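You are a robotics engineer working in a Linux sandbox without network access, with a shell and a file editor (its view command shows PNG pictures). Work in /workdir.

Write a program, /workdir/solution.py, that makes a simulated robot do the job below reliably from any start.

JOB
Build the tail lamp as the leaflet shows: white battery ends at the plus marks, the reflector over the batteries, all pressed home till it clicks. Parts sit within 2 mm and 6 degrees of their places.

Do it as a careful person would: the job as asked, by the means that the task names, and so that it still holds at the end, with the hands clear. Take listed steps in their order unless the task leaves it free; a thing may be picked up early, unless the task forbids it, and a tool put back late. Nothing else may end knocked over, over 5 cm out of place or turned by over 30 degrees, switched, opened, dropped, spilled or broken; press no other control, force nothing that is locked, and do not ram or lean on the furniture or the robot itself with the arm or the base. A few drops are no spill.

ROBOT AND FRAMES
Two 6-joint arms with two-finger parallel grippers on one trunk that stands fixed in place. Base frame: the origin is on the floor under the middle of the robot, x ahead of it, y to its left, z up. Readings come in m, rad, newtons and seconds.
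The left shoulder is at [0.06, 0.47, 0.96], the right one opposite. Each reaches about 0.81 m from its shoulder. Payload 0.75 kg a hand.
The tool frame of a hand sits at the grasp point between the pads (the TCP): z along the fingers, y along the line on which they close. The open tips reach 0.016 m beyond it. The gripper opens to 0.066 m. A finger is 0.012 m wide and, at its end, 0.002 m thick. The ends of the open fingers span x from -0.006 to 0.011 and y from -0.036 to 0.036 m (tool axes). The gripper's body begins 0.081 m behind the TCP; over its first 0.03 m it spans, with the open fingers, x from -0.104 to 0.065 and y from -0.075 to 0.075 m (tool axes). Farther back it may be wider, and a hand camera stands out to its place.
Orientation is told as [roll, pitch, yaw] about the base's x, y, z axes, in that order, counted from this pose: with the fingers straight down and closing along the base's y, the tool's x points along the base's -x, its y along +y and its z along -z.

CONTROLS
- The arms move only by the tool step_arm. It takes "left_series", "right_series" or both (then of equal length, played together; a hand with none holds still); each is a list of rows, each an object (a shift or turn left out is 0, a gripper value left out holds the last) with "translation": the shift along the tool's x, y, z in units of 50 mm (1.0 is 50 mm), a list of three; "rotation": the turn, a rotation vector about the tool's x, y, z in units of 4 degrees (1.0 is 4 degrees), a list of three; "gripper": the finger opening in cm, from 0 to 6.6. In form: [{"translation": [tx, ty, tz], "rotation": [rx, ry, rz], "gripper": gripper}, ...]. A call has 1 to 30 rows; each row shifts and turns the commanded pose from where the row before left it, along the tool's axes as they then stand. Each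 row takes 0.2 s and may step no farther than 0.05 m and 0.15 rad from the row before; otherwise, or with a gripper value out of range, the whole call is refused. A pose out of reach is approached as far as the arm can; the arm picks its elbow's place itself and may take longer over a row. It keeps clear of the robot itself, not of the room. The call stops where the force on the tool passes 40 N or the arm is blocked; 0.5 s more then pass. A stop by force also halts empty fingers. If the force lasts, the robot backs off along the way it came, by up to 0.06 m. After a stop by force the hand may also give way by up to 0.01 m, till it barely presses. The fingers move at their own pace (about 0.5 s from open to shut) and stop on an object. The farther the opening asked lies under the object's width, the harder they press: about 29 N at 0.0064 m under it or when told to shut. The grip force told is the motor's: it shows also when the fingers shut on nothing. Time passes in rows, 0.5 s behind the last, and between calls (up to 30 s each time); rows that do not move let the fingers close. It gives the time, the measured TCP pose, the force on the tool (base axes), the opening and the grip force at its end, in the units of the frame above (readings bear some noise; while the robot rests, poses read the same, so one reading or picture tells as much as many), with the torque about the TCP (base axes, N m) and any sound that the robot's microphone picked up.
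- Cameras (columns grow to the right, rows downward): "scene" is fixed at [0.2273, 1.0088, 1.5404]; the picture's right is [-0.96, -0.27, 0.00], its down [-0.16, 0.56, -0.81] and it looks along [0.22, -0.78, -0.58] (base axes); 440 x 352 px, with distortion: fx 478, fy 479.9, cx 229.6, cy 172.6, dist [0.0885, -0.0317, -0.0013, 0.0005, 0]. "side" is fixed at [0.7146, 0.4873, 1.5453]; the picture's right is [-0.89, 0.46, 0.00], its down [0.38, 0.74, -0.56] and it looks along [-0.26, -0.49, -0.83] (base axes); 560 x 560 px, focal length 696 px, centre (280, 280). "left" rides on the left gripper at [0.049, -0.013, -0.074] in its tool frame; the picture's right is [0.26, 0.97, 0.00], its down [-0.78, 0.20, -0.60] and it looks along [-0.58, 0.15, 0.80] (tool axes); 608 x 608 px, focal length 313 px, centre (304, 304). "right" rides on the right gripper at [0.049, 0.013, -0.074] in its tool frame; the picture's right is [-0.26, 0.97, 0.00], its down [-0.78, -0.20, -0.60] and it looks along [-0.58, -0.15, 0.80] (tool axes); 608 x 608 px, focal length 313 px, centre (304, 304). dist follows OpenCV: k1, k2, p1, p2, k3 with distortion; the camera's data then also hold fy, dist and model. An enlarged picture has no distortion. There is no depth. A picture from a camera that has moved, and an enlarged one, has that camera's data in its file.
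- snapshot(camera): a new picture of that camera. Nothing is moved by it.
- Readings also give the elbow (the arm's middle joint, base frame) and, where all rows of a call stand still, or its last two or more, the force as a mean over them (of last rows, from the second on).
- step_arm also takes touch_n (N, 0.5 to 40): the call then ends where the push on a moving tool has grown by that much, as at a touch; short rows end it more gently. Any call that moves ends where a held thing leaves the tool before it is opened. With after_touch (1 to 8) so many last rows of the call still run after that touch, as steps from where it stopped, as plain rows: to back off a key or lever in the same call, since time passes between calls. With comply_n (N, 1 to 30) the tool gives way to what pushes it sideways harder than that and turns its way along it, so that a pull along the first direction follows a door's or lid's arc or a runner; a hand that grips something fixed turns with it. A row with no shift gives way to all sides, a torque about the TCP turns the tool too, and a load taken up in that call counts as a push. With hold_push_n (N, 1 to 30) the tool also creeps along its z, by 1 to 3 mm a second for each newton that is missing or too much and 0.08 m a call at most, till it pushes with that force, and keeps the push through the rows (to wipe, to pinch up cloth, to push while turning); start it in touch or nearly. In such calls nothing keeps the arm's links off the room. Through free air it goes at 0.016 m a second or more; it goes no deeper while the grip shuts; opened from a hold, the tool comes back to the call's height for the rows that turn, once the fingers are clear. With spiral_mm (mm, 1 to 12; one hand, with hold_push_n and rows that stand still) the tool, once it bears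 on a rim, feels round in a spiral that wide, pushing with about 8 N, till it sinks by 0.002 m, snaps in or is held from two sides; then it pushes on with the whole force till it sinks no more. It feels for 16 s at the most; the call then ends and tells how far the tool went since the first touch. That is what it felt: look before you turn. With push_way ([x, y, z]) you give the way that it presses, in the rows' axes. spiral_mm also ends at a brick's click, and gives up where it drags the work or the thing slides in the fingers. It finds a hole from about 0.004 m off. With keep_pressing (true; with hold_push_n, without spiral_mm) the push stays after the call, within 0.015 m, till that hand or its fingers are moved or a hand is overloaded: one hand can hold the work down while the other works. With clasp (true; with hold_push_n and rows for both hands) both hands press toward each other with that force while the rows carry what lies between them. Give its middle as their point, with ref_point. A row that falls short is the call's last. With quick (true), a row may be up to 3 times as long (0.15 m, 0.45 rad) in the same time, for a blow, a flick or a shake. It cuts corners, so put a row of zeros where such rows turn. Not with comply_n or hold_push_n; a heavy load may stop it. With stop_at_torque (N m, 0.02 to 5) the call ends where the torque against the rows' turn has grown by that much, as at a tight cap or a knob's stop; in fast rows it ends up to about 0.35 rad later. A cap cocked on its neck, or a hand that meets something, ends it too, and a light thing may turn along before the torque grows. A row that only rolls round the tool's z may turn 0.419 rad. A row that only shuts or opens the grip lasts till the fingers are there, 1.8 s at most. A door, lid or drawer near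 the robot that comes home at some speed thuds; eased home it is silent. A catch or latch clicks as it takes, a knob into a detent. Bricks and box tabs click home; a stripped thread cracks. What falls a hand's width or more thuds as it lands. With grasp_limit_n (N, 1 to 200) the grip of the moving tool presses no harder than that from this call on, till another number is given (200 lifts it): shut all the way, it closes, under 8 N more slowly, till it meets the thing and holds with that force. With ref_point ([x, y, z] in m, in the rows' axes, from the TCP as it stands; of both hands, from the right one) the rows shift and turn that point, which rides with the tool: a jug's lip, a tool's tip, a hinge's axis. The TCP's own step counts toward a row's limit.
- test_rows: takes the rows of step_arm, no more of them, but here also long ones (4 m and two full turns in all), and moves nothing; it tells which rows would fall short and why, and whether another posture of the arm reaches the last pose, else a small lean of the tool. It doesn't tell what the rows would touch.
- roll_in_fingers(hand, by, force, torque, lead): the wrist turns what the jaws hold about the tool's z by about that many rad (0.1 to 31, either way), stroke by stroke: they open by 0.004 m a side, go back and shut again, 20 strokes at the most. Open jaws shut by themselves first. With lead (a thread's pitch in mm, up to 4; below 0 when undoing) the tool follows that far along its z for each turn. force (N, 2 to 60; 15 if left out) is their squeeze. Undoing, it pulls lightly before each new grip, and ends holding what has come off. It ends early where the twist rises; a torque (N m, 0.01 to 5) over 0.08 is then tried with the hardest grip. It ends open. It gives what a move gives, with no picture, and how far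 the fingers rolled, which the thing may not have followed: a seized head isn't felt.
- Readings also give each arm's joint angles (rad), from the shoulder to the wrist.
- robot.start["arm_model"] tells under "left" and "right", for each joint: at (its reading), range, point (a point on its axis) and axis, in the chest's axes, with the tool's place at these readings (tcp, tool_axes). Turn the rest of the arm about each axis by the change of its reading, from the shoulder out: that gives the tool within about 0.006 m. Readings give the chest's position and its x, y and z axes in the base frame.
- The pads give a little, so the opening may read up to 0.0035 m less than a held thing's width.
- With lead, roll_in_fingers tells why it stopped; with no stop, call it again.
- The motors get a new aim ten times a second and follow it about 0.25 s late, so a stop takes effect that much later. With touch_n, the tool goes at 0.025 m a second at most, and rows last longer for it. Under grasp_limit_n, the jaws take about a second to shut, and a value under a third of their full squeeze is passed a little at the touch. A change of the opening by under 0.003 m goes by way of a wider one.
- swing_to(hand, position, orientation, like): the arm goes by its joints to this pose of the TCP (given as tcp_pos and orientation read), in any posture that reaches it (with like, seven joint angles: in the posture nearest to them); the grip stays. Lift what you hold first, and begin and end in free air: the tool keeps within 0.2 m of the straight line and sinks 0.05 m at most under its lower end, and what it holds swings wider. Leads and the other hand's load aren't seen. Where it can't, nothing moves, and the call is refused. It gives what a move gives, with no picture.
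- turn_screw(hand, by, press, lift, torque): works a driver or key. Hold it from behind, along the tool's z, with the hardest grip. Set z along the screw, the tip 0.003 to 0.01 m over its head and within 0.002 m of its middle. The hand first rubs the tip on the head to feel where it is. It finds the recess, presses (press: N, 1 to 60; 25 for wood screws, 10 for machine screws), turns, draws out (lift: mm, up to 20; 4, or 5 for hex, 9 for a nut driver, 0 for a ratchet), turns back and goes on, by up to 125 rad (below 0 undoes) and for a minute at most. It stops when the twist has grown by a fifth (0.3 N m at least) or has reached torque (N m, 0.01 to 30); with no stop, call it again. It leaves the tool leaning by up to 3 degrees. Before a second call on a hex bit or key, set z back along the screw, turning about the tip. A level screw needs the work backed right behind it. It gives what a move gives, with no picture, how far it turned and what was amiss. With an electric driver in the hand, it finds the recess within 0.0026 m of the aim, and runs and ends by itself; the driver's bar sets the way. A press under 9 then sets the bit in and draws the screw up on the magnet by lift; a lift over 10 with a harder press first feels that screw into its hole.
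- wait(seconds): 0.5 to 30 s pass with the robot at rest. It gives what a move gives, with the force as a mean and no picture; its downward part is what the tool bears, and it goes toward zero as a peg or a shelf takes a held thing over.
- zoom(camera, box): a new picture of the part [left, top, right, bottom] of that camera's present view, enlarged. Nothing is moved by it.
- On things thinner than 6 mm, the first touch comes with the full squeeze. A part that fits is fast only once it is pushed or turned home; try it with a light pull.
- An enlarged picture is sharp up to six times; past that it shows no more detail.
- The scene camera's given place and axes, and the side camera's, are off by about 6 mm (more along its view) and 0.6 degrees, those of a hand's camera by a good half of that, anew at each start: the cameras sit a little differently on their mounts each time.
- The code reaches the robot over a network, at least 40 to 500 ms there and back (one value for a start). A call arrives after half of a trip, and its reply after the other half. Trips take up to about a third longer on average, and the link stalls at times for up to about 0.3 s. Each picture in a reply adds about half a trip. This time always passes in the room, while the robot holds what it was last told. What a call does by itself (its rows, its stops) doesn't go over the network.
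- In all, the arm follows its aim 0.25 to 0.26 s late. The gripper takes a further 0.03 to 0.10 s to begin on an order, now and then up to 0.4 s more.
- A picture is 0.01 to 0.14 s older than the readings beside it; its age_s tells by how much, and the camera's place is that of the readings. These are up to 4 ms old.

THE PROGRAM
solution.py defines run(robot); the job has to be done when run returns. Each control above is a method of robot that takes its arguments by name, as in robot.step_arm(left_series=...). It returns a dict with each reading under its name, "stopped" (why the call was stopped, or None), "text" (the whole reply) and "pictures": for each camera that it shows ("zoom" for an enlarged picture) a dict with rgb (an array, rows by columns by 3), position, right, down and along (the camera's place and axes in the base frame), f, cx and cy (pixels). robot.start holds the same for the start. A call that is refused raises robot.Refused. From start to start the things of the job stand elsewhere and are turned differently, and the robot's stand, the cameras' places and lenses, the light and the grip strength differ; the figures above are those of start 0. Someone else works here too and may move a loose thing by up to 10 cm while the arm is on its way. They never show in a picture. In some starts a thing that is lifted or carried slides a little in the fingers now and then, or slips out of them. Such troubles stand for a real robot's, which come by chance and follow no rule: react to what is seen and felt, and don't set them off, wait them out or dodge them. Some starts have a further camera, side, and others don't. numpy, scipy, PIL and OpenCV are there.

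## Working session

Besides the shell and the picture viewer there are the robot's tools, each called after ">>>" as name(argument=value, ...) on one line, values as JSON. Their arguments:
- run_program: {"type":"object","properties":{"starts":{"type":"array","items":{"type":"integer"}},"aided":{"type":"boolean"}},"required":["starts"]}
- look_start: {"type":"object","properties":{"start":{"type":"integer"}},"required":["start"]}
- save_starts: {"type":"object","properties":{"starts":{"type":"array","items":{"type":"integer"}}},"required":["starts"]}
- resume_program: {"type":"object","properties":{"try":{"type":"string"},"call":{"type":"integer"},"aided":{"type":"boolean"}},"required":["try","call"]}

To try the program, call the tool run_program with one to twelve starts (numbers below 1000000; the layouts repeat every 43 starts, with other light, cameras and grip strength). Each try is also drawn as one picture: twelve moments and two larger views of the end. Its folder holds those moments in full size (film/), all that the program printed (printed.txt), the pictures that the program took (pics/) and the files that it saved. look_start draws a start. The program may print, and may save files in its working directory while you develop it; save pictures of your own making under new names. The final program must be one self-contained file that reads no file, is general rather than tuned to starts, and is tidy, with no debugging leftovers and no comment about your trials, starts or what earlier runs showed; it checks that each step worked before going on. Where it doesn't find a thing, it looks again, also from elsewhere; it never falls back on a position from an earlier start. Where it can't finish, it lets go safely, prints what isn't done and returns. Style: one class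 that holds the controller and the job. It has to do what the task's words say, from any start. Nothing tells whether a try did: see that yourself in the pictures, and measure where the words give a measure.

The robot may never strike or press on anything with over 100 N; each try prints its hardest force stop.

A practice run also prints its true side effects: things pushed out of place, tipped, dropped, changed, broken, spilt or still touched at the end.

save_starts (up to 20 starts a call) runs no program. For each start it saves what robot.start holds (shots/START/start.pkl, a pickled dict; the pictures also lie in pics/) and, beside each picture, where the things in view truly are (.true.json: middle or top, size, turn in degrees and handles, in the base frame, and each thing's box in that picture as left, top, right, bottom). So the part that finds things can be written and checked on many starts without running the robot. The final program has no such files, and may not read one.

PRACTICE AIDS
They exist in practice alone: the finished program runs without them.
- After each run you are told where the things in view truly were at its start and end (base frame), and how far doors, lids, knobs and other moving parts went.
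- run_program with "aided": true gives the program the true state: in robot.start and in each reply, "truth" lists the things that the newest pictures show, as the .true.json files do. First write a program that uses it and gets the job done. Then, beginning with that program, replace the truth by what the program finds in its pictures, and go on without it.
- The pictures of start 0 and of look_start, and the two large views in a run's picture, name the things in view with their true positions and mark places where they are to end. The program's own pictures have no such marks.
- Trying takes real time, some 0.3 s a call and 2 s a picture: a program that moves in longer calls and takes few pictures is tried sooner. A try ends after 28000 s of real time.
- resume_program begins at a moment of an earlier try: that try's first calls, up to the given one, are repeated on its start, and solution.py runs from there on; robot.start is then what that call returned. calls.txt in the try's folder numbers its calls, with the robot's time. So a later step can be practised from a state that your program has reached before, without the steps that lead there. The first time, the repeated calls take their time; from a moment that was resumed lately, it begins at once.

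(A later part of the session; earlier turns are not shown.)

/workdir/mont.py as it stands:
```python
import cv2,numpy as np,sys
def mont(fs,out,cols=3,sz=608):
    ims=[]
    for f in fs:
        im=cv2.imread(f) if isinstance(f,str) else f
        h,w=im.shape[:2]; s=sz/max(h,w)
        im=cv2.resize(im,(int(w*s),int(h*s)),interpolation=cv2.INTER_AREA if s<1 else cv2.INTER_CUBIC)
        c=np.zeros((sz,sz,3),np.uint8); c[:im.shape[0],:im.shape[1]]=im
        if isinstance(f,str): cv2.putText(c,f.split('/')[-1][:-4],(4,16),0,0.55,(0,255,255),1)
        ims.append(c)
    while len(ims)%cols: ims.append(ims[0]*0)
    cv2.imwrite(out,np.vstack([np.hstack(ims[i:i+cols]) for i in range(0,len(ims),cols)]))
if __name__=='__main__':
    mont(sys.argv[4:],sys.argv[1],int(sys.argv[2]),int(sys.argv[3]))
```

```bash
cd /workdir && sed -n 294,630p src/job.py
```

```text
            T = true_tool(arm, q)[0] @ arm.eye @ fit.T
            level = min(self.levels(part), key=lambda height: abs(T[2, 3] - self.table - height))
            slack = doubt(1000, 0.7, 0.3, 90) * [1, 1, 1, 20 if part.name == "battery" else 1, 1, 1]
            part.spot = SimpleNamespace(pose=T, height=level, slack=slack * (30 if part.fallen else 1))
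        self.sightings = [s for s in self.sightings
                          if s.spot is not part.spot or s.arm is not arm or np.abs(s.q - q).max() > 0.03]
        self.sightings.append(SimpleNamespace(arm=arm, q=q, spot=part.spot, T=fit.T, weight=fit.weight))

    def calibrate(self):
        self.table = adjust(self.arms, self.sightings, self.table)
        for part in self.parts:
            if part.spot and part.pose is not None:
                part.pose = part.spot.pose

    def fit_askew(self, view, part, fit, covers):
        """A better fit, if there is one, for a part that has fallen and may lean on something."""
        spread = doubt(3, 5, 10, 5) * [1, 1, 1, 0.02 if part.name == "battery" else 1, 1, 1]
        return max(fit, best_fit(view, part.kind.form, fit.T, spread, covers, 24), key=merit) if part.fallen else fit

    def fit_either_end(self, view, part, guess, spread, covers, tries):
        ends = [guess, guess @ pose(yaw=np.pi)] if part.name in ("base", "lens") else [guess]
        return max((best_fit(view, part.kind.form, end, spread, covers, tries) for end in ends), key=merit)

    def sight(self, arm, part, far):
        """Find a resting part near its known pose, from afar or close by. Returns whether it is there."""
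        camera, covers, part_kind = self.camera(arm), self.covers(arm), part.kind
        guess = inv(camera) @ part.pose
        view = self.picture(arm, carry(guess, corners(part_kind, 16 if far else 5)))
        fits = [best_fit(view, part_kind.form, guess, doubt(4, 2.5, 1.2, 2.5) if far else doubt(1.5, 1, 0.7, 1), covers, 4)]
        if far or fits[0].score < part_kind.sharpness + 0.05:
            middle = part.pose[:2, 3]
            for _, place in likely_places(view, camera, clear_of(view, covers), part_kind, part.pose[2, 3],
                                          middle - 25 * MM, middle + 25 * MM, 1):
                if (part_kind.turnable or part.name in ("base", "lens")) and turn_between(place, part.pose) > np.pi / 2:
                    place = place @ pose(yaw=np.pi)
                fits.append(best_fit(view, part_kind.form, inv(camera) @ place, doubt(3.5, 3, 1.5, 6), covers, 6))
        fit = self.fit_askew(view, part, max(fits, key=merit), covers)
        if fit.score < part_kind.sharpness or fit.count < 40:
            return False
        if apart(camera @ fit.T, part.pose) > (12 if far else 4) * MM or turn_between(camera @ fit.T, part.pose) > 5 * DEG:
            part.spot = None
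        self.record(arm, arm.q, part, fit)
        self.calibrate()
        part.pose = self.camera(arm) @ fit.T
        return True

    def candidates(self, arm, view, part, lenient):
        """Things in a view that have a part's colours and, enlarged, its edges."""
        camera, covers, found = self.camera(arm), self.covers(arm), []
        clear = clear_of(view, covers)
        for level in self.levels(part)[:2 if lenient else 1]:
            for likeness, place in likely_places(view, camera, clear, part.kind, self.table + level, *WORK_AREA, 3):
                taken = any(other.pose is not None and apart(other.pose, place) < 12 * MM
                            for other in self.parts if other.name in (part.name, "lens"))
                if likeness < part.kind.likeness - 0.1 * lenient or taken or self.is_seated(part, place):
                    continue
                guess = inv(camera) @ place
                close = self.picture(arm, carry(guess, corners(part.kind, 8)))
                fit = self.fit_askew(close, part, self.fit_either_end(close, part, guess, doubt(6, 10, 4, 6), covers, 5), covers)
                if fit.score > part.kind.sharpness and fit.count > 60:
                    found.append(SimpleNamespace(arm=arm, q=arm.q, fit=fit, pose=camera @ fit.T, level=level,
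                                                 worth=fit.score + likeness))
        return found

    def is_seated(self, part, place):
        """Whether a place is that of a like part that already sits in the lamp."""
        return self.lamp.pose is not None and any(apart(self.lamp.pose @ s.seat, place) < 9 * MM and s.name == part.name
                                                  for s in STEPS[:len(STEPS) - len(self.steps)])

    def survey(self):
        """Look over the table for every part whose place is unknown, from other lookouts too if need be."""
        for attempt, lookouts in enumerate(LOOKOUTS * 2):
            missing = [part for part in self.parts if part.pose is None]
            if not missing:
                return
            found, looks = {part.name: [] for part in missing}, []
            for index, x, y, lean in lookouts:
                arm, lookout = self.arms[index], pinch(x, y, 1040 - 40 * (attempt // 2), np.pi, lean * DEG)
                if read_joints(arm, lookout) is None:
                    continue
                self.make_room(arm)
                self.travel(arm, lookout, WIDE_OPEN)
                view = self.picture(arm)
                if len(arm.eye_fits) < 3:
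                    self.find_fingertips(arm, view)
                looks.append((view, arm, arm.q, self.covers(arm)))
                for name, part in {part.name: part for part in missing}.items():
                    found[name] += self.candidates(arm, view, part, lenient=attempt > 0 or len(self.ground) > 0)
            for part in missing:
                self.identify(part, found[part.name])
            self.calibrate()
            for part in missing:
                self.map_round(part)
            if len(missing) == len(STEPS) + 1 and len(self.ground):
                self.widen_ground([(view, true_tool(arm, q)[0] @ arm.eye, covers) for view, arm, q, covers in looks])
        missing = [part.name for part in self.parts if part.pose is None]
        if missing:
            raise LookupError(f"not found: {', '.join(missing)}")

    def identify(self, part, found):
        """Take the best of the candidates for a part, with those that show the same thing."""
        def same(a, b):
            turn = turn_between(a.pose, b.pose)
            turn = min(turn, np.pi - turn) if part.kind.turnable else turn
            return apart(a.pose, b.pose) < (20 if a.arm is b.arm else 60) * MM and turn < 15 * DEG

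        if not found:
            return
        best = max(found, key=lambda a: a.worth + 0.04 * min(sum(same(a, b) for b in found), 3))
        part.pose, part.spot = best.pose, None
        alike = [best] + [other for other in found if same(best, other) and other is not best]
        found[:] = [other for other in found if not same(best, other)]
        for other in alike:
            if turn_between(other.pose, best.pose) > np.pi / 2:
                flip = np.kron(np.eye(2), np.diag([-1, -1, 1]))
                other.fit.T, other.fit.weight = other.fit.T @ pose(yaw=np.pi), flip @ other.fit.weight @ flip
            self.record(other.arm, other.q, part, other.fit)
        if not len(self.ground):
            part.spot.height = best.level

    def map_round(self, part):
        """Note the board under a part, and that there is table under both and toward the robot."""
        if part.pose is None:
            return
        things = [(part.pose, part.kind.half)]
        if part.name in ("battery", "circuit board") and part.spot.height > 12 * MM:
            _, middle, half = BOARDS[part.name]
            things.append((pose(*part.pose[:3, 3], yaw_of(part.pose)) @ shift(*middle), np.array(half, float)))
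            self.boards[part.name] = (*things[-1], self.table + 10 * MM)
        for T, half in things:
            self.ground = np.vstack([self.ground, carry(T, np.c_[outline(*half), np.zeros(4)] * MM)[:, :2]])
        near, right, left = self.ground[:, 0].min(), self.ground[:, 1].min(), self.ground[:, 1].max()
        self.ground = np.vstack([self.ground, [near, right], [near, left]])

    def widen_ground(self, looks):
        """Extend the known ground to the left as far as the views show bare table."""
        near, left = self.ground[:, 0].min(), self.ground[:, 1].max()
        xs, ys = near + np.arange(5, 215, 4) * MM, left + np.arange(20, 180, 4) * MM
        clean = bare_table(looks, np.stack(np.meshgrid(xs, ys, [self.table]), -1)[:, :, 0]).all(1)
        end = ys[np.argmin(np.r_[clean[:-1], False])] - 35 * MM
        if end > left:
            self.ground = np.vstack([self.ground, [near, end], [xs[-1] - 35 * MM, end]])

    def measure_held(self, arm, view=None):
        """Measure how the held part lies in the fingers. A slide counts only if the part is as plain as at first."""
        part, covers = arm.held, self.covers(arm, False)
        guess = inv(arm.eye) @ part.grip
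        view = view or self.picture(arm, carry(guess, corners(part.kind, 5)))
        first = part.plainness is None
        plain = part.kind.sharpness + 0.08 if first else 0.85 * part.plainness
        fit = best_fit(view, part.kind.form, guess, doubt(1.5, 1.2, 2, 1) if first else doubt(0.25, 0.25, 0.4, 0.2), covers, 1 + 4 * first)
        if fit.score < plain:
            across = np.abs(part.grasp.tool[:3, 1])
            slid = best_fit(view, part.kind.form, guess, np.r_[(4 - 3 * across) * MM, (1.5 + 7 * across) * DEG], covers, 16)
            if slid.score > (fit.score if first else max(plain, 1.25 * fit.score)):
                fit = slid
        if fit.score < 0.75 * part.kind.sharpness:
            raise RuntimeError(f"the {part.name} can't be made out in the fingers")
        if first:
            part.plainness = fit.score
        if first or fit.score > plain:
            part.grip = arm.eye @ fit.T

    def compare(self, arm, far=False):
        """Measure the held part and the lamp in one picture. Through the lens, the mirror block marks the lamp."""
        part, lamp, camera = arm.held, self.lamp, self.camera(arm)
        guess = inv(camera) @ lamp.pose
        view = self.picture(arm, np.vstack([carry(inv(arm.eye) @ part.grip, corners(part.kind)),
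                                            carry(guess, corners(lamp.kind))]))
        red_on_red = part.name == "reflector" and (inv(lamp.pose) @ self.tool(arm) @ part.grip)[2, 3] < (lamp.kind.top + 7) * MM
        if not red_on_red:
            self.measure_held(arm, view)
        spread = doubt(2.5, 1.2, 0.6, 1.2) if far else doubt(1.2, 0.6, 0.3, 0.6)
        if part.name == "lens":
            covers = self.covers(arm, False) + moved(part.kind.form, inv(arm.eye) @ part.grip).solids[1:]
            for spread, tries, good in ((spread * [1, 1, 0.3, 0.3, 0.3, 0.3], 3, 0.2), (doubt(6, 0.4, 0.2, 2), 24, 0.27)):
                fit = best_fit(view, self.landmark, guess, spread, covers, tries)
                if fit.score > good and fit.count > 60:
                    lamp.pose, lamp.spot = camera @ fit.T, None
                    break
            return
        fit = best_fit(view, lamp.kind.form, guess, spread, self.covers(arm), 3)
        if fit.score < 0.33:
            fit = max(fit, best_fit(view, lamp.kind.form, guess, doubt(6, 1.2, 0.6, 4), self.covers(arm), 24), key=merit)
        if fit.score < 0.25 or fit.count < 30:
            lamp.pose = lamp.spot = None
            raise RuntimeError("the lamp is not where it was")
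        lamp.pose, lamp.spot = camera @ fit.T, None

    # ------------------------------------------------------------ planning

    def obstacles(self, part):
        others = [(other.pose, other.kind.half, other.pose[2, 3] + other.kind.top * MM)
                  for other in self.parts if other is not part]
        return others + list(self.boards.values())

    def handling(self, part):
        """The places where a part lies or may be put, and for each arm and grasp the cost of holding it there."""
        obstacles, grasps = self.obstacles(part), GRASPS[part.name]
        own = [part.pose, part.pose @ pose(yaw=np.pi)] if part.kind.turnable else [part.pose]
        places = np.concatenate([own, free_places(part.name, self.ground, obstacles, self.table)])
        costs = holding_costs(self.arms, grasps, places)
        below = [thing for thing in obstacles if clearance(part.pose[:3, 3], [thing]) > 0]
        costs[:, :len(own)] += np.tile([[crowding(g, place, below) for place in own] for g in grasps], (2, 1))
        for row, (arm, g) in enumerate((arm, g) for arm in self.arms for g in grasps):
            costs[row] += 0.5 * sum(a is arm and b is g for a, b in self.failed_grasps)
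            if part is self.lamp and not g.fits and len(self.steps) < len(STEPS) - 2:
                costs[row] = np.inf
        return places, costs, len(own)

    def choice(self, part, row):
        grasps = GRASPS[part.name]
        return self.arms[row // len(grasps)], grasps[row % len(grasps)]

    def fetching(self, part):
        """For each arm and grasp, the cost of getting a part so into the hand, and the first move toward that."""
        places, costs, own = self.handling(part)
        start = costs[:, :own].argmin(1)
        direct = costs[:, :own].min(1)
        firsts = [(row, places[start[row]], None) for row in range(len(costs))]
        if len(places) == own:
            return direct, firsts
        carried = direct[:, None] + costs[:, own:] + MOVE_COSTS[part.name]
        carrier = carried.argmin(0)
        if part.name == "lens" and self.is_on_lamp(part, 25 * MM):
            direct = np.full(len(direct), np.inf)  # it hides the lamp, so it goes by way of the table
        relayed = carried.min(0) + costs[:, own:]
        for row, stop in enumerate(relayed.argmin(1)):
            if relayed[row, stop] < direct[row]:
                firsts[row] = (carrier[stop], places[start[carrier[stop]]], places[own + stop])
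        return np.minimum(direct, relayed.min(1)), firsts

    def next_move(self):
        """The first move of the cheapest way through the steps that are left: the part, the arm, the grasp,
        the part's pose as it is to be taken, and the place to put it (None for its seat)."""
        places, carrying, _ = self.handling(self.lamp)
        value = np.zeros(len(places))
        for step, part in zip(self.steps[::-1], self.parts[:0:-1]):
            fetch, firsts = self.fetching(part)
            grasps = GRASPS[part.name]
            fitting = holding_costs(self.arms, grasps, places @ step.seat, step.care) + fetch[:, None]
            fitting[~np.tile([g.fits for g in grasps], 2)] = np.inf
            if step.ring:
                fitting[:, 0] += np.tile([crowding(g, places[0] @ step.seat, self.boards.values()) for g in grasps], 2)
            value = value + np.minimum(fitting.min(0), 200 if step is not self.steps[0] else np.inf)
            row, taken, target = firsts[fitting[:, 0].argmin()]
            move = (part, *self.choice(part, row), taken, target)
            for _ in range(0 if self.is_on_lamp(part, 15 * MM) and step is self.steps[0] else 2):
                onward = carrying + value
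                moving = carrying + onward.min(1)[:, None] + MOVE_COSTS["base"]
                if moving[:, 0].min() < value[0]:
                    row = moving[:, 0].argmin()
                    move = (self.lamp, *self.choice(self.lamp, row), places[0], places[onward[row].argmin()])
                value = np.minimum(value, moving.min(0))
        return move if np.isfinite(value[0]) else None

    def remoteness(self, part):
        return holding_costs(self.arms, GRASPS[part.name], part.pose[None]).min()

    def best_pull(self, part):
        """The arm, the closed fingers' pose on a part and the place to slide it to, where a grasp reaches it better."""
        obstacles = self.obstacles(part)
        pulls = [grasp(0, part.kind.top, yaw, lean, 0) for yaw in range(0, 360, 30) for lean in (0, 16, 28, 38, 46)]
        ways = np.array([(r * np.cos(a), r * np.sin(a), 0) for r in (30, 45, 60, 80, 100) for a in np.arange(24) * 15 * DEG]) * MM
        ends, halfway = (np.array([pose(*share * way) @ part.pose for way in ways]) for share in (1, 0.5))
        free = has_room(part.name, ends, self.ground, obstacles, (6, 12)) & has_room(part.name, halfway, self.ground, obstacles, (2, 2))
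        costs = holding_costs(self.arms, pulls, np.concatenate([[part.pose], ends]))
        remote = holding_costs(self.arms, GRASPS[part.name], ends).min(0)
        costs = (costs[:, :1] + costs[:, 1:] + np.tile([crowding(g, part.pose, obstacles) for g in pulls], 2)[:, None]
                 + 3 * remote + 10 * np.linalg.norm(ways, axis=1))
        costs[:, ~free | (remote > self.remoteness(part) - 0.3)] = np.inf
        row, column = np.unravel_index(costs.argmin(), costs.shape)
        if not np.isfinite(costs[row, column]):
            return None
        return self.arms[row // len(pulls)], pulls[row % len(pulls)], ends[column]

    # ------------------------------------------------------------ handling

    def look_at(self, arm, part, tool_in_part):
        """Look at a part from above a pose of the tool. Returns whether it lay where it was thought to."""
        expected = part.pose
        lack = part.kind.top * MM + 45 * MM - carry(tool_in_part, TIP)[2]
        self.make_room(arm)
        for more in (0, 50 * MM):
            self.travel(arm, lifted(expected @ tool_in_part, lack + more), WIDE_OPEN)
            if self.sight(arm, part, far=True):
                return apart(part.pose, expected) < 20 * MM and turn_between(part.pose, expected) < 12 * DEG
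        part.pose = part.spot = None
        raise RuntimeError(f"the {part.name} is not where it was")

    def touch_down(self, arm, goal, point, depth):
        """Lower a point of the tool past a goal, by some depth at most, till something bears it there."""
        for below in np.arange(2.5 * MM, depth, 3 * MM):
            self.glide(arm, lifted(goal, -below) @ inv(point), speed=3 * MM, touching=True)
            if 2 * MM - below < (self.tool(arm) @ point - goal)[2, 3] < 1.5 * MM:
                return

    def reach_round(self, arm, part, held):
        """Lower the open fingers beside a part, but not as far as the base under it. Returns whether they got there."""
        goal, point = part.pose @ held.point, inv(held.tool) @ held.point
        if self.is_on_lamp(part):
            goal = lifted(goal, max((self.lamp.pose - part.pose)[2, 3] + 6.2 * MM - held.low, 0))
        elif part.spot.height + held.low < 2 * MM:
            self.touch_down(arm, lifted(goal, -held.low), point, 9 * MM)
            self.relax(arm)
            return self.is_at(arm, lifted(goal, -held.low), point, doubt(5, 2.5, 4, 4))
        self.glide(arm, lifted(goal, 0.5 * MM) @ inv(point), speed=4 * MM, touching=True)
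        short = (self.tool(arm) @ point - goal)[2, 3]
        if short > 3.5 * MM:
            self.glide(arm, lifted(goal, -min(short - 2 * MM, 5 * MM)) @ inv(point), speed=4 * MM, touching=True)
        return (self.is_at(arm, goal, point, doubt(5, 4.5, 4, 4))
                and self.home_in(arm, goal, point, doubt(2.8, DEPTH_PLAY.get(part.name, 1) + part.fallen, 2.5, 2.5), 8))

    def pick(self, arm, part, held):
        """Take a part up with a grasp and measure it in the fingers."""
        point = inv(held.tool) @ held.point
        hover = part.kind.top * MM - held.point[2, 3] + 7 * MM

        def above(height):
            return lifted(part.pose @ held.point, height)

        self.glide(arm, above(hover) @ inv(point))
        self.home_in(arm, above(hover), point, doubt(2, 3, 1.5, 1.5))
        if not self.sight(arm, part, far=False):
            raise RuntimeError(f"the {part.name} can't be made out from close by")
        if held.width + 14 * MM < WIDE_OPEN:
            self.grip(arm, held.width + 14 * MM)
        self.home_in(arm, above(hover), point, doubt(1, 3, 1.2, 1))
        if not self.reach_round(arm, part, held):
            raise RuntimeError(f"the fingers didn't get round the {part.name}")
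        slid = twist(held.tool @ inv(self.tool(arm)) @ part.pose)
        across = np.abs(held.tool[:3, 1]) > 0.7
        part.grip = inv(held.tool) @ untwist(slid * np.r_[~across, across])
        self.grip(arm, 0)
        if abs(arm.width - held.width + MM) > 3 * MM or arm.width < 0.5 * MM:
            part.spot = None
            raise RuntimeError(f"the fingers didn't close on the {part.name}")
```

```bash
cd /workdir && cat src/parts.py src/plan.py
```

```text
from arms import *

# ---------------------------------------------------------------- the lamp's parts and the fingers

def base_shape():
    plate, wall, well = outline(58, 29, 4.8), outline(54, 25, 2), outline(51.5, 22.5)
    edges = [loop(plate, 0), loop(plate, 4.9), loop(wall, 4.9), loop(wall, 10.9), loop(well, 10.9), loop(well, 5)]
    solids, rods = [prism(plate, 0, 4.9)] + fence((54, 25), (51.5, 22.5), 0, 10.9), []
    for y in (13, -13):
        rail = outline(16.9, 3, x=29.1, y=y)
        edges += [loop(rail, 11.9), loop(rail, 5), loop(disc(0.85, 16, y, 8), 16.9)]
        solids.append(prism(rail, 0, 11.9))
        rods.append(rod([16, y, 12], [16, y, 15], 1.6))
        blocks = [(outline(0.76, 5, x=x, y=y), 17.8) for x in (-49.85, 3.81)]
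        for x in (-41, -5):
            blocks += [(outline(2.8, 0.97, x=x, y=y + side * 8.58), 13.8) for side in (1, -1)]
            edges.append(loop(outline(2.8, 7.6, x=x, y=y), 6.5))
        for block, top in blocks:
            edges += [loop(block, top), posts(block, 5, top)]
            solids.append(prism(block, 0, top))
        edges += [loop(outline(1.11, 0.62, x=-34.87, y=y - 0.67), 5),
                  loop(outline(2.1, 0.4, x=-12.05, y=y), 5), loop(outline(0.4, 2.1, x=-12.05, y=y), 5)]
        edges += [line([x + side * 2.75, y - 2.7, 5], [x + side * 0.69, y + 2.9, 5], 1)
                  for x in (-26.74, -21.15) for side in (1, -1)]
    return shape(edges, solids, rods)


def battery_shape():
    rings = [loop(disc(7, count=32), z) for z in (-25, 9, 23.7)] + [loop(disc(2.5, count=12), 25)]
    upright = shape(rings, [prism(disc(6.95, count=16), -25, 23.7)], [rod([0, 0, -25], [0, 0, 23.7], 7)])
    return moved(upright, pose(pitch=90 * DEG))


def circuit_shape():
    plate, chip = outline(19, 19, 1.5), outline(3.5, 5, x=-12.5)
    edges = [loop(plate, 0, 1), loop(plate, 1.6, 1), loop(chip, 1.6, 1), loop(chip, 3.3, 1)]
    edges += [loop(disc(r, -13, y, count), 1.6) for y in (13, -13) for r, count in ((2, 12), (3.42, 16))]
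    leds = (-11.5, 0, 11.5)
    edges += [loop(disc(2.5, 6, y, 12), 1.6) for y in leds]
    solids = [prism(plate, 0, 1.6), prism(chip, 0, 3.3)] + [prism(disc(2.3, 6, y, 8), 0, 9.5) for y in leds]
    return shape(edges, solids, [rod([6, y, 1.6], [6, y, 7.5], 2.5) for y in leds])


def mirror_shape():
    block = outline(11, 18.5)
    holes = [loop(disc(5.15, 0, y, 24), 10) for y in (-11.5, 0, 11.5)]
    return shape([loop(block, 0, 1), loop(block, 10, 1), posts(block, 0, 10)] + holes, [prism(block, 0, 10)])


def seal_shape():
    rings = [loop(ring, z) for ring in (outline(58, 29, 5), outline(54.27, 25.27, 1.8)) for z in (0, 2)]
    return shape(rings, fence((58, 29), (54.27, 25.27), 0, 2))


def lens_shape():
    body, rims = outline(58, 29, 4.8), (outline(28.6, 24.6, 3, x=-26), outline(26.5, 22.5, 2, x=-26))
    edges = [loop(body, 0), loop(body, 24)] + [loop(rim, z) for rim in rims for z in (24, 26)]
    return shape(edges, [prism(body, 0, 24)] + fence((28.6, 24.6), (26.5, 22.5), 24, 26, -26))


def reflector_shape():
    plate = outline(26, 22, 2)
    return shape([loop(plate, 0, 1), loop(plate, 7, 1)], [prism(plate, 0, 7)])


def fingers_shape(opening):
    """The two fingers in the tool frame, for an opening in m."""
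    edges, solids = [], []
    for side in (1, -1):
        def at(x, z, out=0.0):
            return [x, side * (opening / MM / 2 + 0.1075 * (15 - z) + 0.019 * x + out), z]

        front, back, apex = at(9.38, 16.27), at(-0.48, 15.89), at(3.03, -1.28)
        edges += [line(front, back, 0.5), line(front, at(16.05, -20), 1), line(back, at(-22.5, -45), 1),
                  line(apex, at(6.48, -20), 1), line(apex, at(-12.86, -45), 1),
                  line(at(9.07, 16.27, 2.23), at(15.45, -15, 12.1), 1)]
        blade = [(9.4, 16.3, 2.2), (-0.5, 15.9, 2.2), (18, -30, 16), (-26, -55, 18), (18, -55, 18)]
        heel = [(18, -30, 16), (26, -41, 17), (26, -49, 18), (19, -56, 18), (19, -81, 18), (-20, -81, 18), (-26, -55, 18)]
        solids += [hull([at(x, z, out) for x, z, thick in part for out in (0, thick)]) for part in (blade, heel)]
    return shape(edges, solids)


def kind(form, half, foot, top, paint, cell, likeness, sharpness, turnable=False):
    """A part's shape, half sizes and heights (mm); its patches of colour from above and the grid (mm) to seek them on;
    how well colours and edges must match a picture; and whether it fits turned end for end."""
    return SimpleNamespace(form=form, half=np.array(half, float), foot=foot, top=top, paint=paint, cell=cell * MM,
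                           likeness=likeness, sharpness=sharpness, turnable=turnable)


BLACK, SILVER, WHITE, GROUND = (-0.7, -0.08, -0.1), (0.4, -0.08, -0.11), (0.45, -0.2, -0.3), (0, 0, 0)
GREEN, DARK_RED, RED, PINK = (-0.25, -0.7, 0.05), (-0.8, 0.9, -0.05), (-0.1, 1.0, -0.35), (0, 0.3, -0.2)
KINDS = {
    "base": kind(base_shape(), (58, 29), 0, 18, [(outline(58, 29, 5), BLACK)], 4, 0.55, 0.3),
    "battery": kind(battery_shape(), (25, 7), -7, 7,
                    [(outline(17, 7, x=-8), GREEN), (outline(8, 7, x=17), WHITE)], 2, 0.68, 0.28),
    "circuit board": kind(circuit_shape(), (19, 19), 0, 10,
                          [(outline(19, 19), GREEN)] + [(disc(3, 6, y), PINK) for y in (-11.5, 0, 11.5)]
                          + [(disc(3.4, -13, y), GROUND) for y in (-13, 13)], 2, 0.5, 0.33),
    "mirror block": kind(mirror_shape(), (11, 18.5), 0, 10,
                         [(outline(11, 18.5), SILVER)] + [(disc(4.6, 0, y), BLACK) for y in (-11.5, 0, 11.5)],
                         2, 0.5, 0.4, True),
    "seal": kind(seal_shape(), (58, 29), 0, 2,
                 [(outline(58, 29, 5), WHITE), (outline(54.3, 25.3, 2), GROUND)], 2, 0.42, 0.4, True),
    "lens": kind(lens_shape(), (58, 29), 0, 26, [(outline(58, 29, 5), DARK_RED)], 4, 0.6, 0.35),
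    "reflector": kind(reflector_shape(), (26, 22), 0, 7, [(outline(26, 22), RED)], 3, 0.65, 0.36, True),
}
# Parts that come on a board: their height over the table, the board's middle in their frame, and its half sizes (mm).
BOARDS = {"battery": (17, (0, 22.5), (36, 44)), "circuit board": (18, (33, 48), (62, 78)),
          "seal": (18, (0, -36), (62, 78)), "reflector": (18, (-30, 48), (62, 78))}


def corners(part_kind, margin=0.0):
    return np.array([[x, y, z] for x, y in outline(*part_kind.half + margin) for z in (part_kind.foot, part_kind.top)]) * MM


def with_part(lamp_kind, name, seat):
    """The lamp's kind once another part sits in it."""
    part_kind, form = KINDS[name], moved(KINDS[name].form, seat)
    if name in ("battery", "mirror block"):
        form = shape([np.zeros((0, 6))], form.solids)
    paint = [(carry(seat, np.c_[polygon, np.zeros(len(polygon))] * MM)[:, :2] / MM, tint)
             for polygon, tint in part_kind.paint if name != "seal"]
    return SimpleNamespace(**{**vars(lamp_kind), "form": joined([lamp_kind.form, form]), "paint": lamp_kind.paint + paint,
                              "top": max(lamp_kind.top, seat[2, 3] / MM + part_kind.top), "likeness": 0.4})
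from calib import *

# ---------------------------------------------------------------- grasps, steps and the choice among them

def grasp(x, z, yaw, lean, width, heel=0, cost=0.0, fits=True):
    """A way to hold a part: the fingertips' place in its frame (mm), their angles (degrees) and the width held."""
    low, z = z * MM, z + 4 * abs(np.sin(lean * DEG))
    cost += 0.5 * (lean / (30 if lean > 0 else 20)) ** 2 + 0.3 * (x / 30) ** 2 + 0.1 * abs(heel)
    return SimpleNamespace(tool=pinch(x, 0, z, yaw * DEG, lean * DEG, heel * DEG), point=shift(x, 0, z),
                           low=low, width=width * MM, cost=cost, fits=fits)


def plain_grasps(z, widths, leans):
    return [grasp(0, z, yaw + end, lean, width) for yaw, width in widths for end in (0, 180) for lean in leans]


def grasps_of(name):
    leans = (-16, -8, 0, 8, 16, 24)
    ends = [(0, 1), (180, -1)]
    if name == "base":
        return ([grasp(way * x, 1.5, yaw, lean, 58) for yaw, way in ends for x in (0, 15, 30) for lean in (*leans, 32, 40)]
                + [grasp(52.75, 6, yaw, lean, 2.5, cost=0.8, fits=False) for yaw in (90, -90) for lean in (16, 24, 32, 40)])
    if name == "lens":
        return ([grasp(way * x, 11, yaw, lean, 58, fits=x < 30 and lean < 40)
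                 for yaw, way in ends for x in (0, 18, 32) for lean in (*leans, 32, 40)])
    return {"battery": plain_grasps(-2, [(0, 14)], (*leans, 32)),
            "circuit board": plain_grasps(-1, [(0, 38), (90, 38)], leans),
            "mirror block": plain_grasps(3.5, [(0, 37), (90, 22)], (*leans, 32, 40)),
            "seal": plain_grasps(-1.3, [(0, 58)], leans),
            "reflector": plain_grasps(4, [(0, 44), (90, 52)], leans)}[name]


def ring(reach, slant):
    """For a part that goes round the lamp's wall: the height in the lamp at which fingertips are beside it, with
    its play (mm), and the pitch (degrees) from which one of its ends is still up on the wall."""
    return SimpleNamespace(reach=reach, slant=slant * DEG)


def step(name, seat, entry, play, care, ring=None, clicks=True):
    """A step of the leaflet: the part's seat in the base, the height over it at which the part is guided, and its play
    (mm); what an awkward posture costs; whether the part goes round the wall; and whether it clicks."""
    return SimpleNamespace(name=name, seat=shift(*seat), entry=entry, play=play, care=care, ring=ring, clicks=clicks)


STEPS = [
    step("battery", (-22.6, 13, 13.5), 11.5, 0.6, 0.7),
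    step("battery", (-22.6, -13, 13.5), 11.5, 0.6, 0.7),
    step("circuit board", (29, 0, 12), 5, 0.5, 1.0),
    step("mirror block", (35, 0, 13.6), 8.5, 0.6, 0.7, clicks=False),
    step("seal", (0, 0, 5), 6.1, 1.0, 1.2, ring((7, 1.2), 1.6), clicks=False),
    step("lens", (0, 0, 7.3), 3.6, 1.0, 1.2, ring((22, 4), 0.55)),
    step("reflector", (-26, 0, 31.3), 2.2, 0.35, 1.5),
]
GRASPS = {name: grasps_of(name) for name in KINDS}
DEPTH_PLAY = {"base": 1.5, "battery": 1.5, "mirror block": 2, "lens": 3}  # mm that the fingertips may be too high or low
MOVE_COSTS = {"base": 1.0, "lens": 0.8, "mirror block": 0.8, "reflector": 2.0, "circuit board": 6.0, "battery": 6.0, "seal": 6.0}


def hand_points(opening):
    """Points on the outside of the fingers and of the gripper's body, in the tool frame."""
    fingers = [(x, opening / MM / 2 + out, z) for z, out, xs in ((16, 3, (0, 9)), (3, 8, (-5, 12)), (-10, 13, (-10, 14)),
                                                                 (-30, 24, (-16, 18)), (-60, 23, (-22, 22))) for x in xs]
    body = [(-24, 75, -87), (24, 75, -87), (65, 15, -81), (-104, 16, -111)]
    return np.array([(x, side * y, z) for x, y, z in fingers + body for side in (1, -1)]) * MM


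def strain(arm, tools, care=0.0):
    """How awkward poses of the tool are for an arm; endless where it can't take them. Care asks for a bent elbow."""
    cost = np.full(len(tools), np.inf)
    near = np.linalg.norm(wrist_of(arm.chain, tools), axis=1) < arm.chain.lengths.sum() - 5 * MM
    offset, sag, _ = np.split(arm.errors, 3)
    q = inverse(arm.chain, tools[near]) - offset - sag * [0, -0.55, -0.3, 0, 0, 0]
    low, high = arm.chain.limits.T
    room = np.minimum(q - low, high - q).min(1)
    straight = 12 * care * np.maximum(1.05 - q[:, 2], 0) ** 2 + 10 * np.maximum(0.75 - q[:, 2], 0) ** 2
    spare, close = np.ones(len(q)), tools[near, 0, 3] < arm.chain.trunk[0] + 0.19
    spare[close] = trunk_room(arm.chain, q[close], hand_points(WIDE_OPEN)) - (15 * MM if care else 0)
    cramped = 100 * np.maximum(0.24 - room, 0) ** 2 + 2 * np.maximum(1 - spare / (25 * MM), 0) ** 2
    able = (room > 0.22) & (q[:, 2] > 0.58) if care else (room > 0.12) & (q[:, 2] > STRAIGHT_ELBOW + 0.1)
    able &= spare > 6 * MM
    cost[near] = np.where(able, straight + cramped + 0.3 * q[:, 3] ** 2 + 0.01 * q[:, 5] ** 2, np.inf)
    return cost


def clearance(points, obstacles):
    """How far points are, across the table, from the nearest of some rectangles (pose, half sizes in mm, top)."""
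    least = np.full(points.shape[:-1], np.inf)
    for T, half, _ in obstacles:
        beyond = np.abs(carry(inv(T), points)[..., :2]) - half * MM
        least = np.minimum(least, np.linalg.norm(np.maximum(beyond, 0), axis=-1) + np.minimum(beyond.max(-1), 0))
    return least


def has_room(name, places, ground, obstacles, margin):
    """At which poses a part lies on the known ground (points) and, with a margin (mm), clear of the obstacles."""
    half, bounds = KINDS[name].half * MM, ConvexHull(ground).equations
    axes, middles = places[:, :2, :2], places[:, :2, 3]
    feet = (axes @ outline(*half * 0.7).T).transpose(0, 2, 1) + middles[:, None]
    free = (feet @ bounds[:, :2].T + bounds[:, 2] < 0).all((1, 2))
    half = half + np.array(margin) * MM
    for T, other, _ in obstacles:
        between, overlap = middles - T[:2, 3], np.abs(T[:2, :2].T @ axes)
        free &= np.any(np.c_[np.abs(between @ T[:2, :2]) - overlap @ half - other * MM,
                             np.abs(between[:, None] @ axes)[:, 0] - other * MM @ overlap - half] > 0, axis=1)
    return free


def free_places(name, ground, obstacles, height):
    """Poses at which a part can lie on the table with room for the fingers."""
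    long = KINDS[name].half.max() > 30
    xs, ys = (np.arange(a, b, 15 * MM) for a, b in zip(ground.min(0), ground.max(0)))
    x, y, yaw = (a.ravel() for a in np.meshgrid(xs, ys, np.arange(0, 360, 20 if long else 45) * DEG))
    places = np.tile(pose(z=height - KINDS[name].foot * MM), (len(x), 1, 1))
    places[:, :3, :3] = Rotation.from_rotvec(np.outer(yaw, UP)).as_matrix()
    places[:, 0, 3], places[:, 1, 3] = x, y
    return places[has_room(name, places, ground, obstacles, (9 if long else 16, 16))]


def holding_costs(arms, grasps, places, care=0.0):
    """For each arm and grasp (rows), the cost of holding a part at each place."""
    return np.array([strain(arm, places @ g.tool, care) + g.cost / 2 for arm in arms for g in grasps])


def crowding(held, place, obstacles):
    """A cost for open fingers or a hand that would come down on a neighbouring thing."""
    points = carry(place @ held.tool, hand_points(min(held.width + 14 * MM, WIDE_OPEN)))
    depths = [np.minimum(2 * MM - clearance(points, [thing]), thing[2] + 2 * MM - points[:, 2]).max() for thing in obstacles]
    return 0.8 * max([0, *depths]) / MM
```

```bash
cd /workdir && cat sm.py; grep -n "seal" runs/026_start15/log.txt | head -40; echo; awk '/MOVE seal/{f=1} f{print} /MOVE lens/{if(f)exit}' runs/026_start15/log.txt | cut -c1-260 | tail -70; ls runs/026_start15 | sed -n 1,400p | grep -E "d02[6-9]|d030"
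```

```text
import sys,re,os
for f in sys.argv[1:]:
    print('==',f)
    for l in open(f'runs/{f}/'+('log.txt' if os.path.exists(f'runs/{f}/log.txt') else 'printed.txt')):
        if re.search(r'MOVE|SHORT|LIE|Trouble|FIT_IN|lowered|PULL|SURVEY|END|Giving|built|Not done|seat_seen|put_down|Error|While|stopped [^N]|Traceback',l):
            l=re.sub(r'from \(.*?\) ','',l); l=re.sub(r'seat_seen.*OFF','seat_seen OFF',l); l=l.replace(' heel0','').replace('to None ','')
            print(l.strip()[:150])
6:  10   cand seal 0.71/671 | (444 175 760.9 94°)1.32
11:  19   cand seal 0.65/675 | (439 170 758.6 94°)1.27
15:  25   cand seal 0.73/607 | (438 164 756.5 94°)1.27
20:  33   cand seal 0.70/643 | (404 146 752.7 95°)1.27
25:  40   cand seal 0.65/634 | (406 140 752.6 95°)1.23
32:  46 SURVEY base(296 -17 740.0 -95°) battery(337 -152 757.7 70°) battery(295 -137 758.5 -110°) circuit board(349 168 758.2 -89°) mirror block(208 138 740.3 58°) seal(433 135 759.7 91°) lens(460 -58 739.7 -122°) reflector(350 104 758.0 91°) table 740.5 clock 67.8
164: 253 MOVE seal left x0 yaw180 lean-0 heel0 w58 from (434 144 757.8 -88°) to None clock 564.1
166: 257   sight seal far True 0.66/661[-0.8  0.9  0.1 -0.2  0.4  0.1] 0.66/661[ 0.2 -0.1  0.1  0.2  0.2  1.8] (434 145 757.9 -88°)
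167: 259   sight seal near True 0.61/621[-0.1  0.2  0.1 -0.1 -0.2  0. ] (435 145 757.9 -88°)
183: 281   LIE seal [-3.3 -0.7  1.2 -4.   0.  -0.1] tip [ 0.3 -4.1  7. ] 0.38 0.48 (298 -5 738.7 -98°)

 253 MOVE seal left x0 yaw180 lean-0 heel0 w58 from (434 144 757.8 -88°) to None clock 564.1
 255   sight base far True 0.52/1194[-0.4  0.2 -0.1 -0.2  0.2  0.1] 0.51/1187[-3.4 -0.7 -0.1  0.4 -0.1 -7.6] (297 -5 738.5 -98°)
 257   sight seal far True 0.66/661[-0.8  0.9  0.1 -0.2  0.4  0.1] 0.66/661[ 0.2 -0.1  0.1  0.2  0.2  1.8] (434 145 757.9 -88°)
 259   sight seal near True 0.61/621[-0.1  0.2  0.1 -0.1 -0.2  0. ] (435 145 757.9 -88°)
 264    home True 5 [ 0.3  0.1 -0.8 -0.1 -0.1  0.1] q3 1.41
 265       tip [434.8 144.4 755.8] F [-5.6  3.6  2.4]
 266    grip 0.0 -> 56.7
 268   held 0.54/589[-0.1 -0.   0.5 -0.4 -0.   0.1] width 56.7
 270   cmp 0.60/589[-0.  0. -0. -0. -0. -0.] 0.51/1010[ 0.1 -0.4  0.2 -0.3 -0.2 -0.2] REL [-1.7  1.9 18.9  0.6 -0.   0.1]
 273    home True 2 [ 0.5 -0.   1.4  0.6 -0.2  0.2] q3 1.18
 274   cmp 0.52/589[ 0.  -0.   0.1  0.1  0.   0. ] 0.50/886[-0.   0.4  0.1  0.1  0.1  0. ] REL [-1.8  0.3  9.7 -0.6  0.2 -0.3]
 275       rel [-2.4  0.7  6.8 -0.5  0.2 -0.2] F [-2.   5.9  3.4] want [0.  9.5 0.  0.  0.  0. ] got [-0.6  5.4  0.2 -1.2 -4.6  0.1]
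 275   lowered [-2.4  0.7  6.8]
 277    grip 64.0 -> 64.0
 278       tip [299.5  -5.  747.1] F [-1.5  3.1  2.3]
 279       tip [299.3  -5.6 745.8] F [-2.4  4.   2.8]
 279    home True 2 [   0.1   -1.9   -0.1   -1.5 -179.8   -0. ] q3 1.17
 280       tip [294.3  -4.7 745.7] F [ 0.1 -1.6 -1.3]
 280      shove [  0.1   7.1   0.1 -10.9   0.1  -4.9] from [-0.1  1.9  7.1] to [-0.3 -3.1  6.9]
 281   LIE seal [-3.3 -0.7  1.2 -4.   0.  -0.1] tip [ 0.3 -4.1  7. ] 0.38 0.48 (298 -5 738.7 -98°)
 282       tip [294.7  -5.  769.4] F [-0.1 -1.4 -4.2]
 284   seat_seen 0.51/1001[ 0.1 -0.2 -0.2 -0.1 -0.1 -0. ] 0.70/199[ 0.4 -0.4 -0.6 -0.2  0.5  0. ] 0.68/285[ 0.5 -0.3 -2.3 -3.8  0.4  0. ] 0.35/658[ 0.8  0.5  2.4  2.  -0.1  0. ] 0.66/202[ 0.4 -0.4 -0.2 -0.1  0.   0. ] OFF [ 0.4 -0.4 -0.2 -0.1  0.   0. ]
 285       tip [293.9  -4.1 817.1] F [-0.1  1.2 -4.3]
 286  FIT_IN None seated True clock 639.4
 286 MOVE lens right x0 yaw0 lean8 heel0 w58 from (463 -49 738.3 -121°) to None clock 639.4
d0268_held.jpg
d0270_cmp.jpg
d0274_cmp.jpg
d0281_lie.jpg
d0284_seating.jpg
d0289_sight_base.jpg
d0291_sight_lens.jpg
d0293_sight_lens.jpg
d0297_held.jpg
d0299_cmp.jpg
d0302_cmp.jpg
d0307_lie.jpg
```

```bash
cd /workdir && R=runs/026_start15; python3 mont.py v/a.png 3 520 $R/d0274_cmp.jpg $R/d0281_lie.jpg $R/d0284_seating.jpg $R/d0289_sight_base.jpg $R/d0291_sight_lens.jpg $R/d0299_cmp.jpg; cat $R/calls.txt | sed -n 274,292p | cut -c1-200; ls $R/pics | sed -n 1,400p | grep -E "^0?28|^0?29" | head -20
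```

```text
274 610.0 s zoom
275 612.8 s step_arm
276 614.0 s step_arm
277 615.4 s step_arm
278 618.9 s step_arm
279 622.7 s step_arm
280 627.1 s step_arm
281 627.3 s zoom
282 632.5 s step_arm
283 633.9 s step_arm
284 634.0 s zoom
285 638.0 s step_arm
286 639.4 s step_arm
287 651.6 s step_arm
288 657.2 s step_arm
289 657.4 s zoom
290 663.9 s step_arm
291 664.0 s zoom
292 667.7 s step_arm
029_left.json
029_left.png
281_zoom.json
281_zoom.png
284_zoom.json
284_zoom.png
287_zoom.json
287_zoom.png
293_zoom.json
293_zoom.png
295_zoom.json
295_zoom.png
297_zoom.json
297_zoom.png
299_zoom.json
299_zoom.png
```

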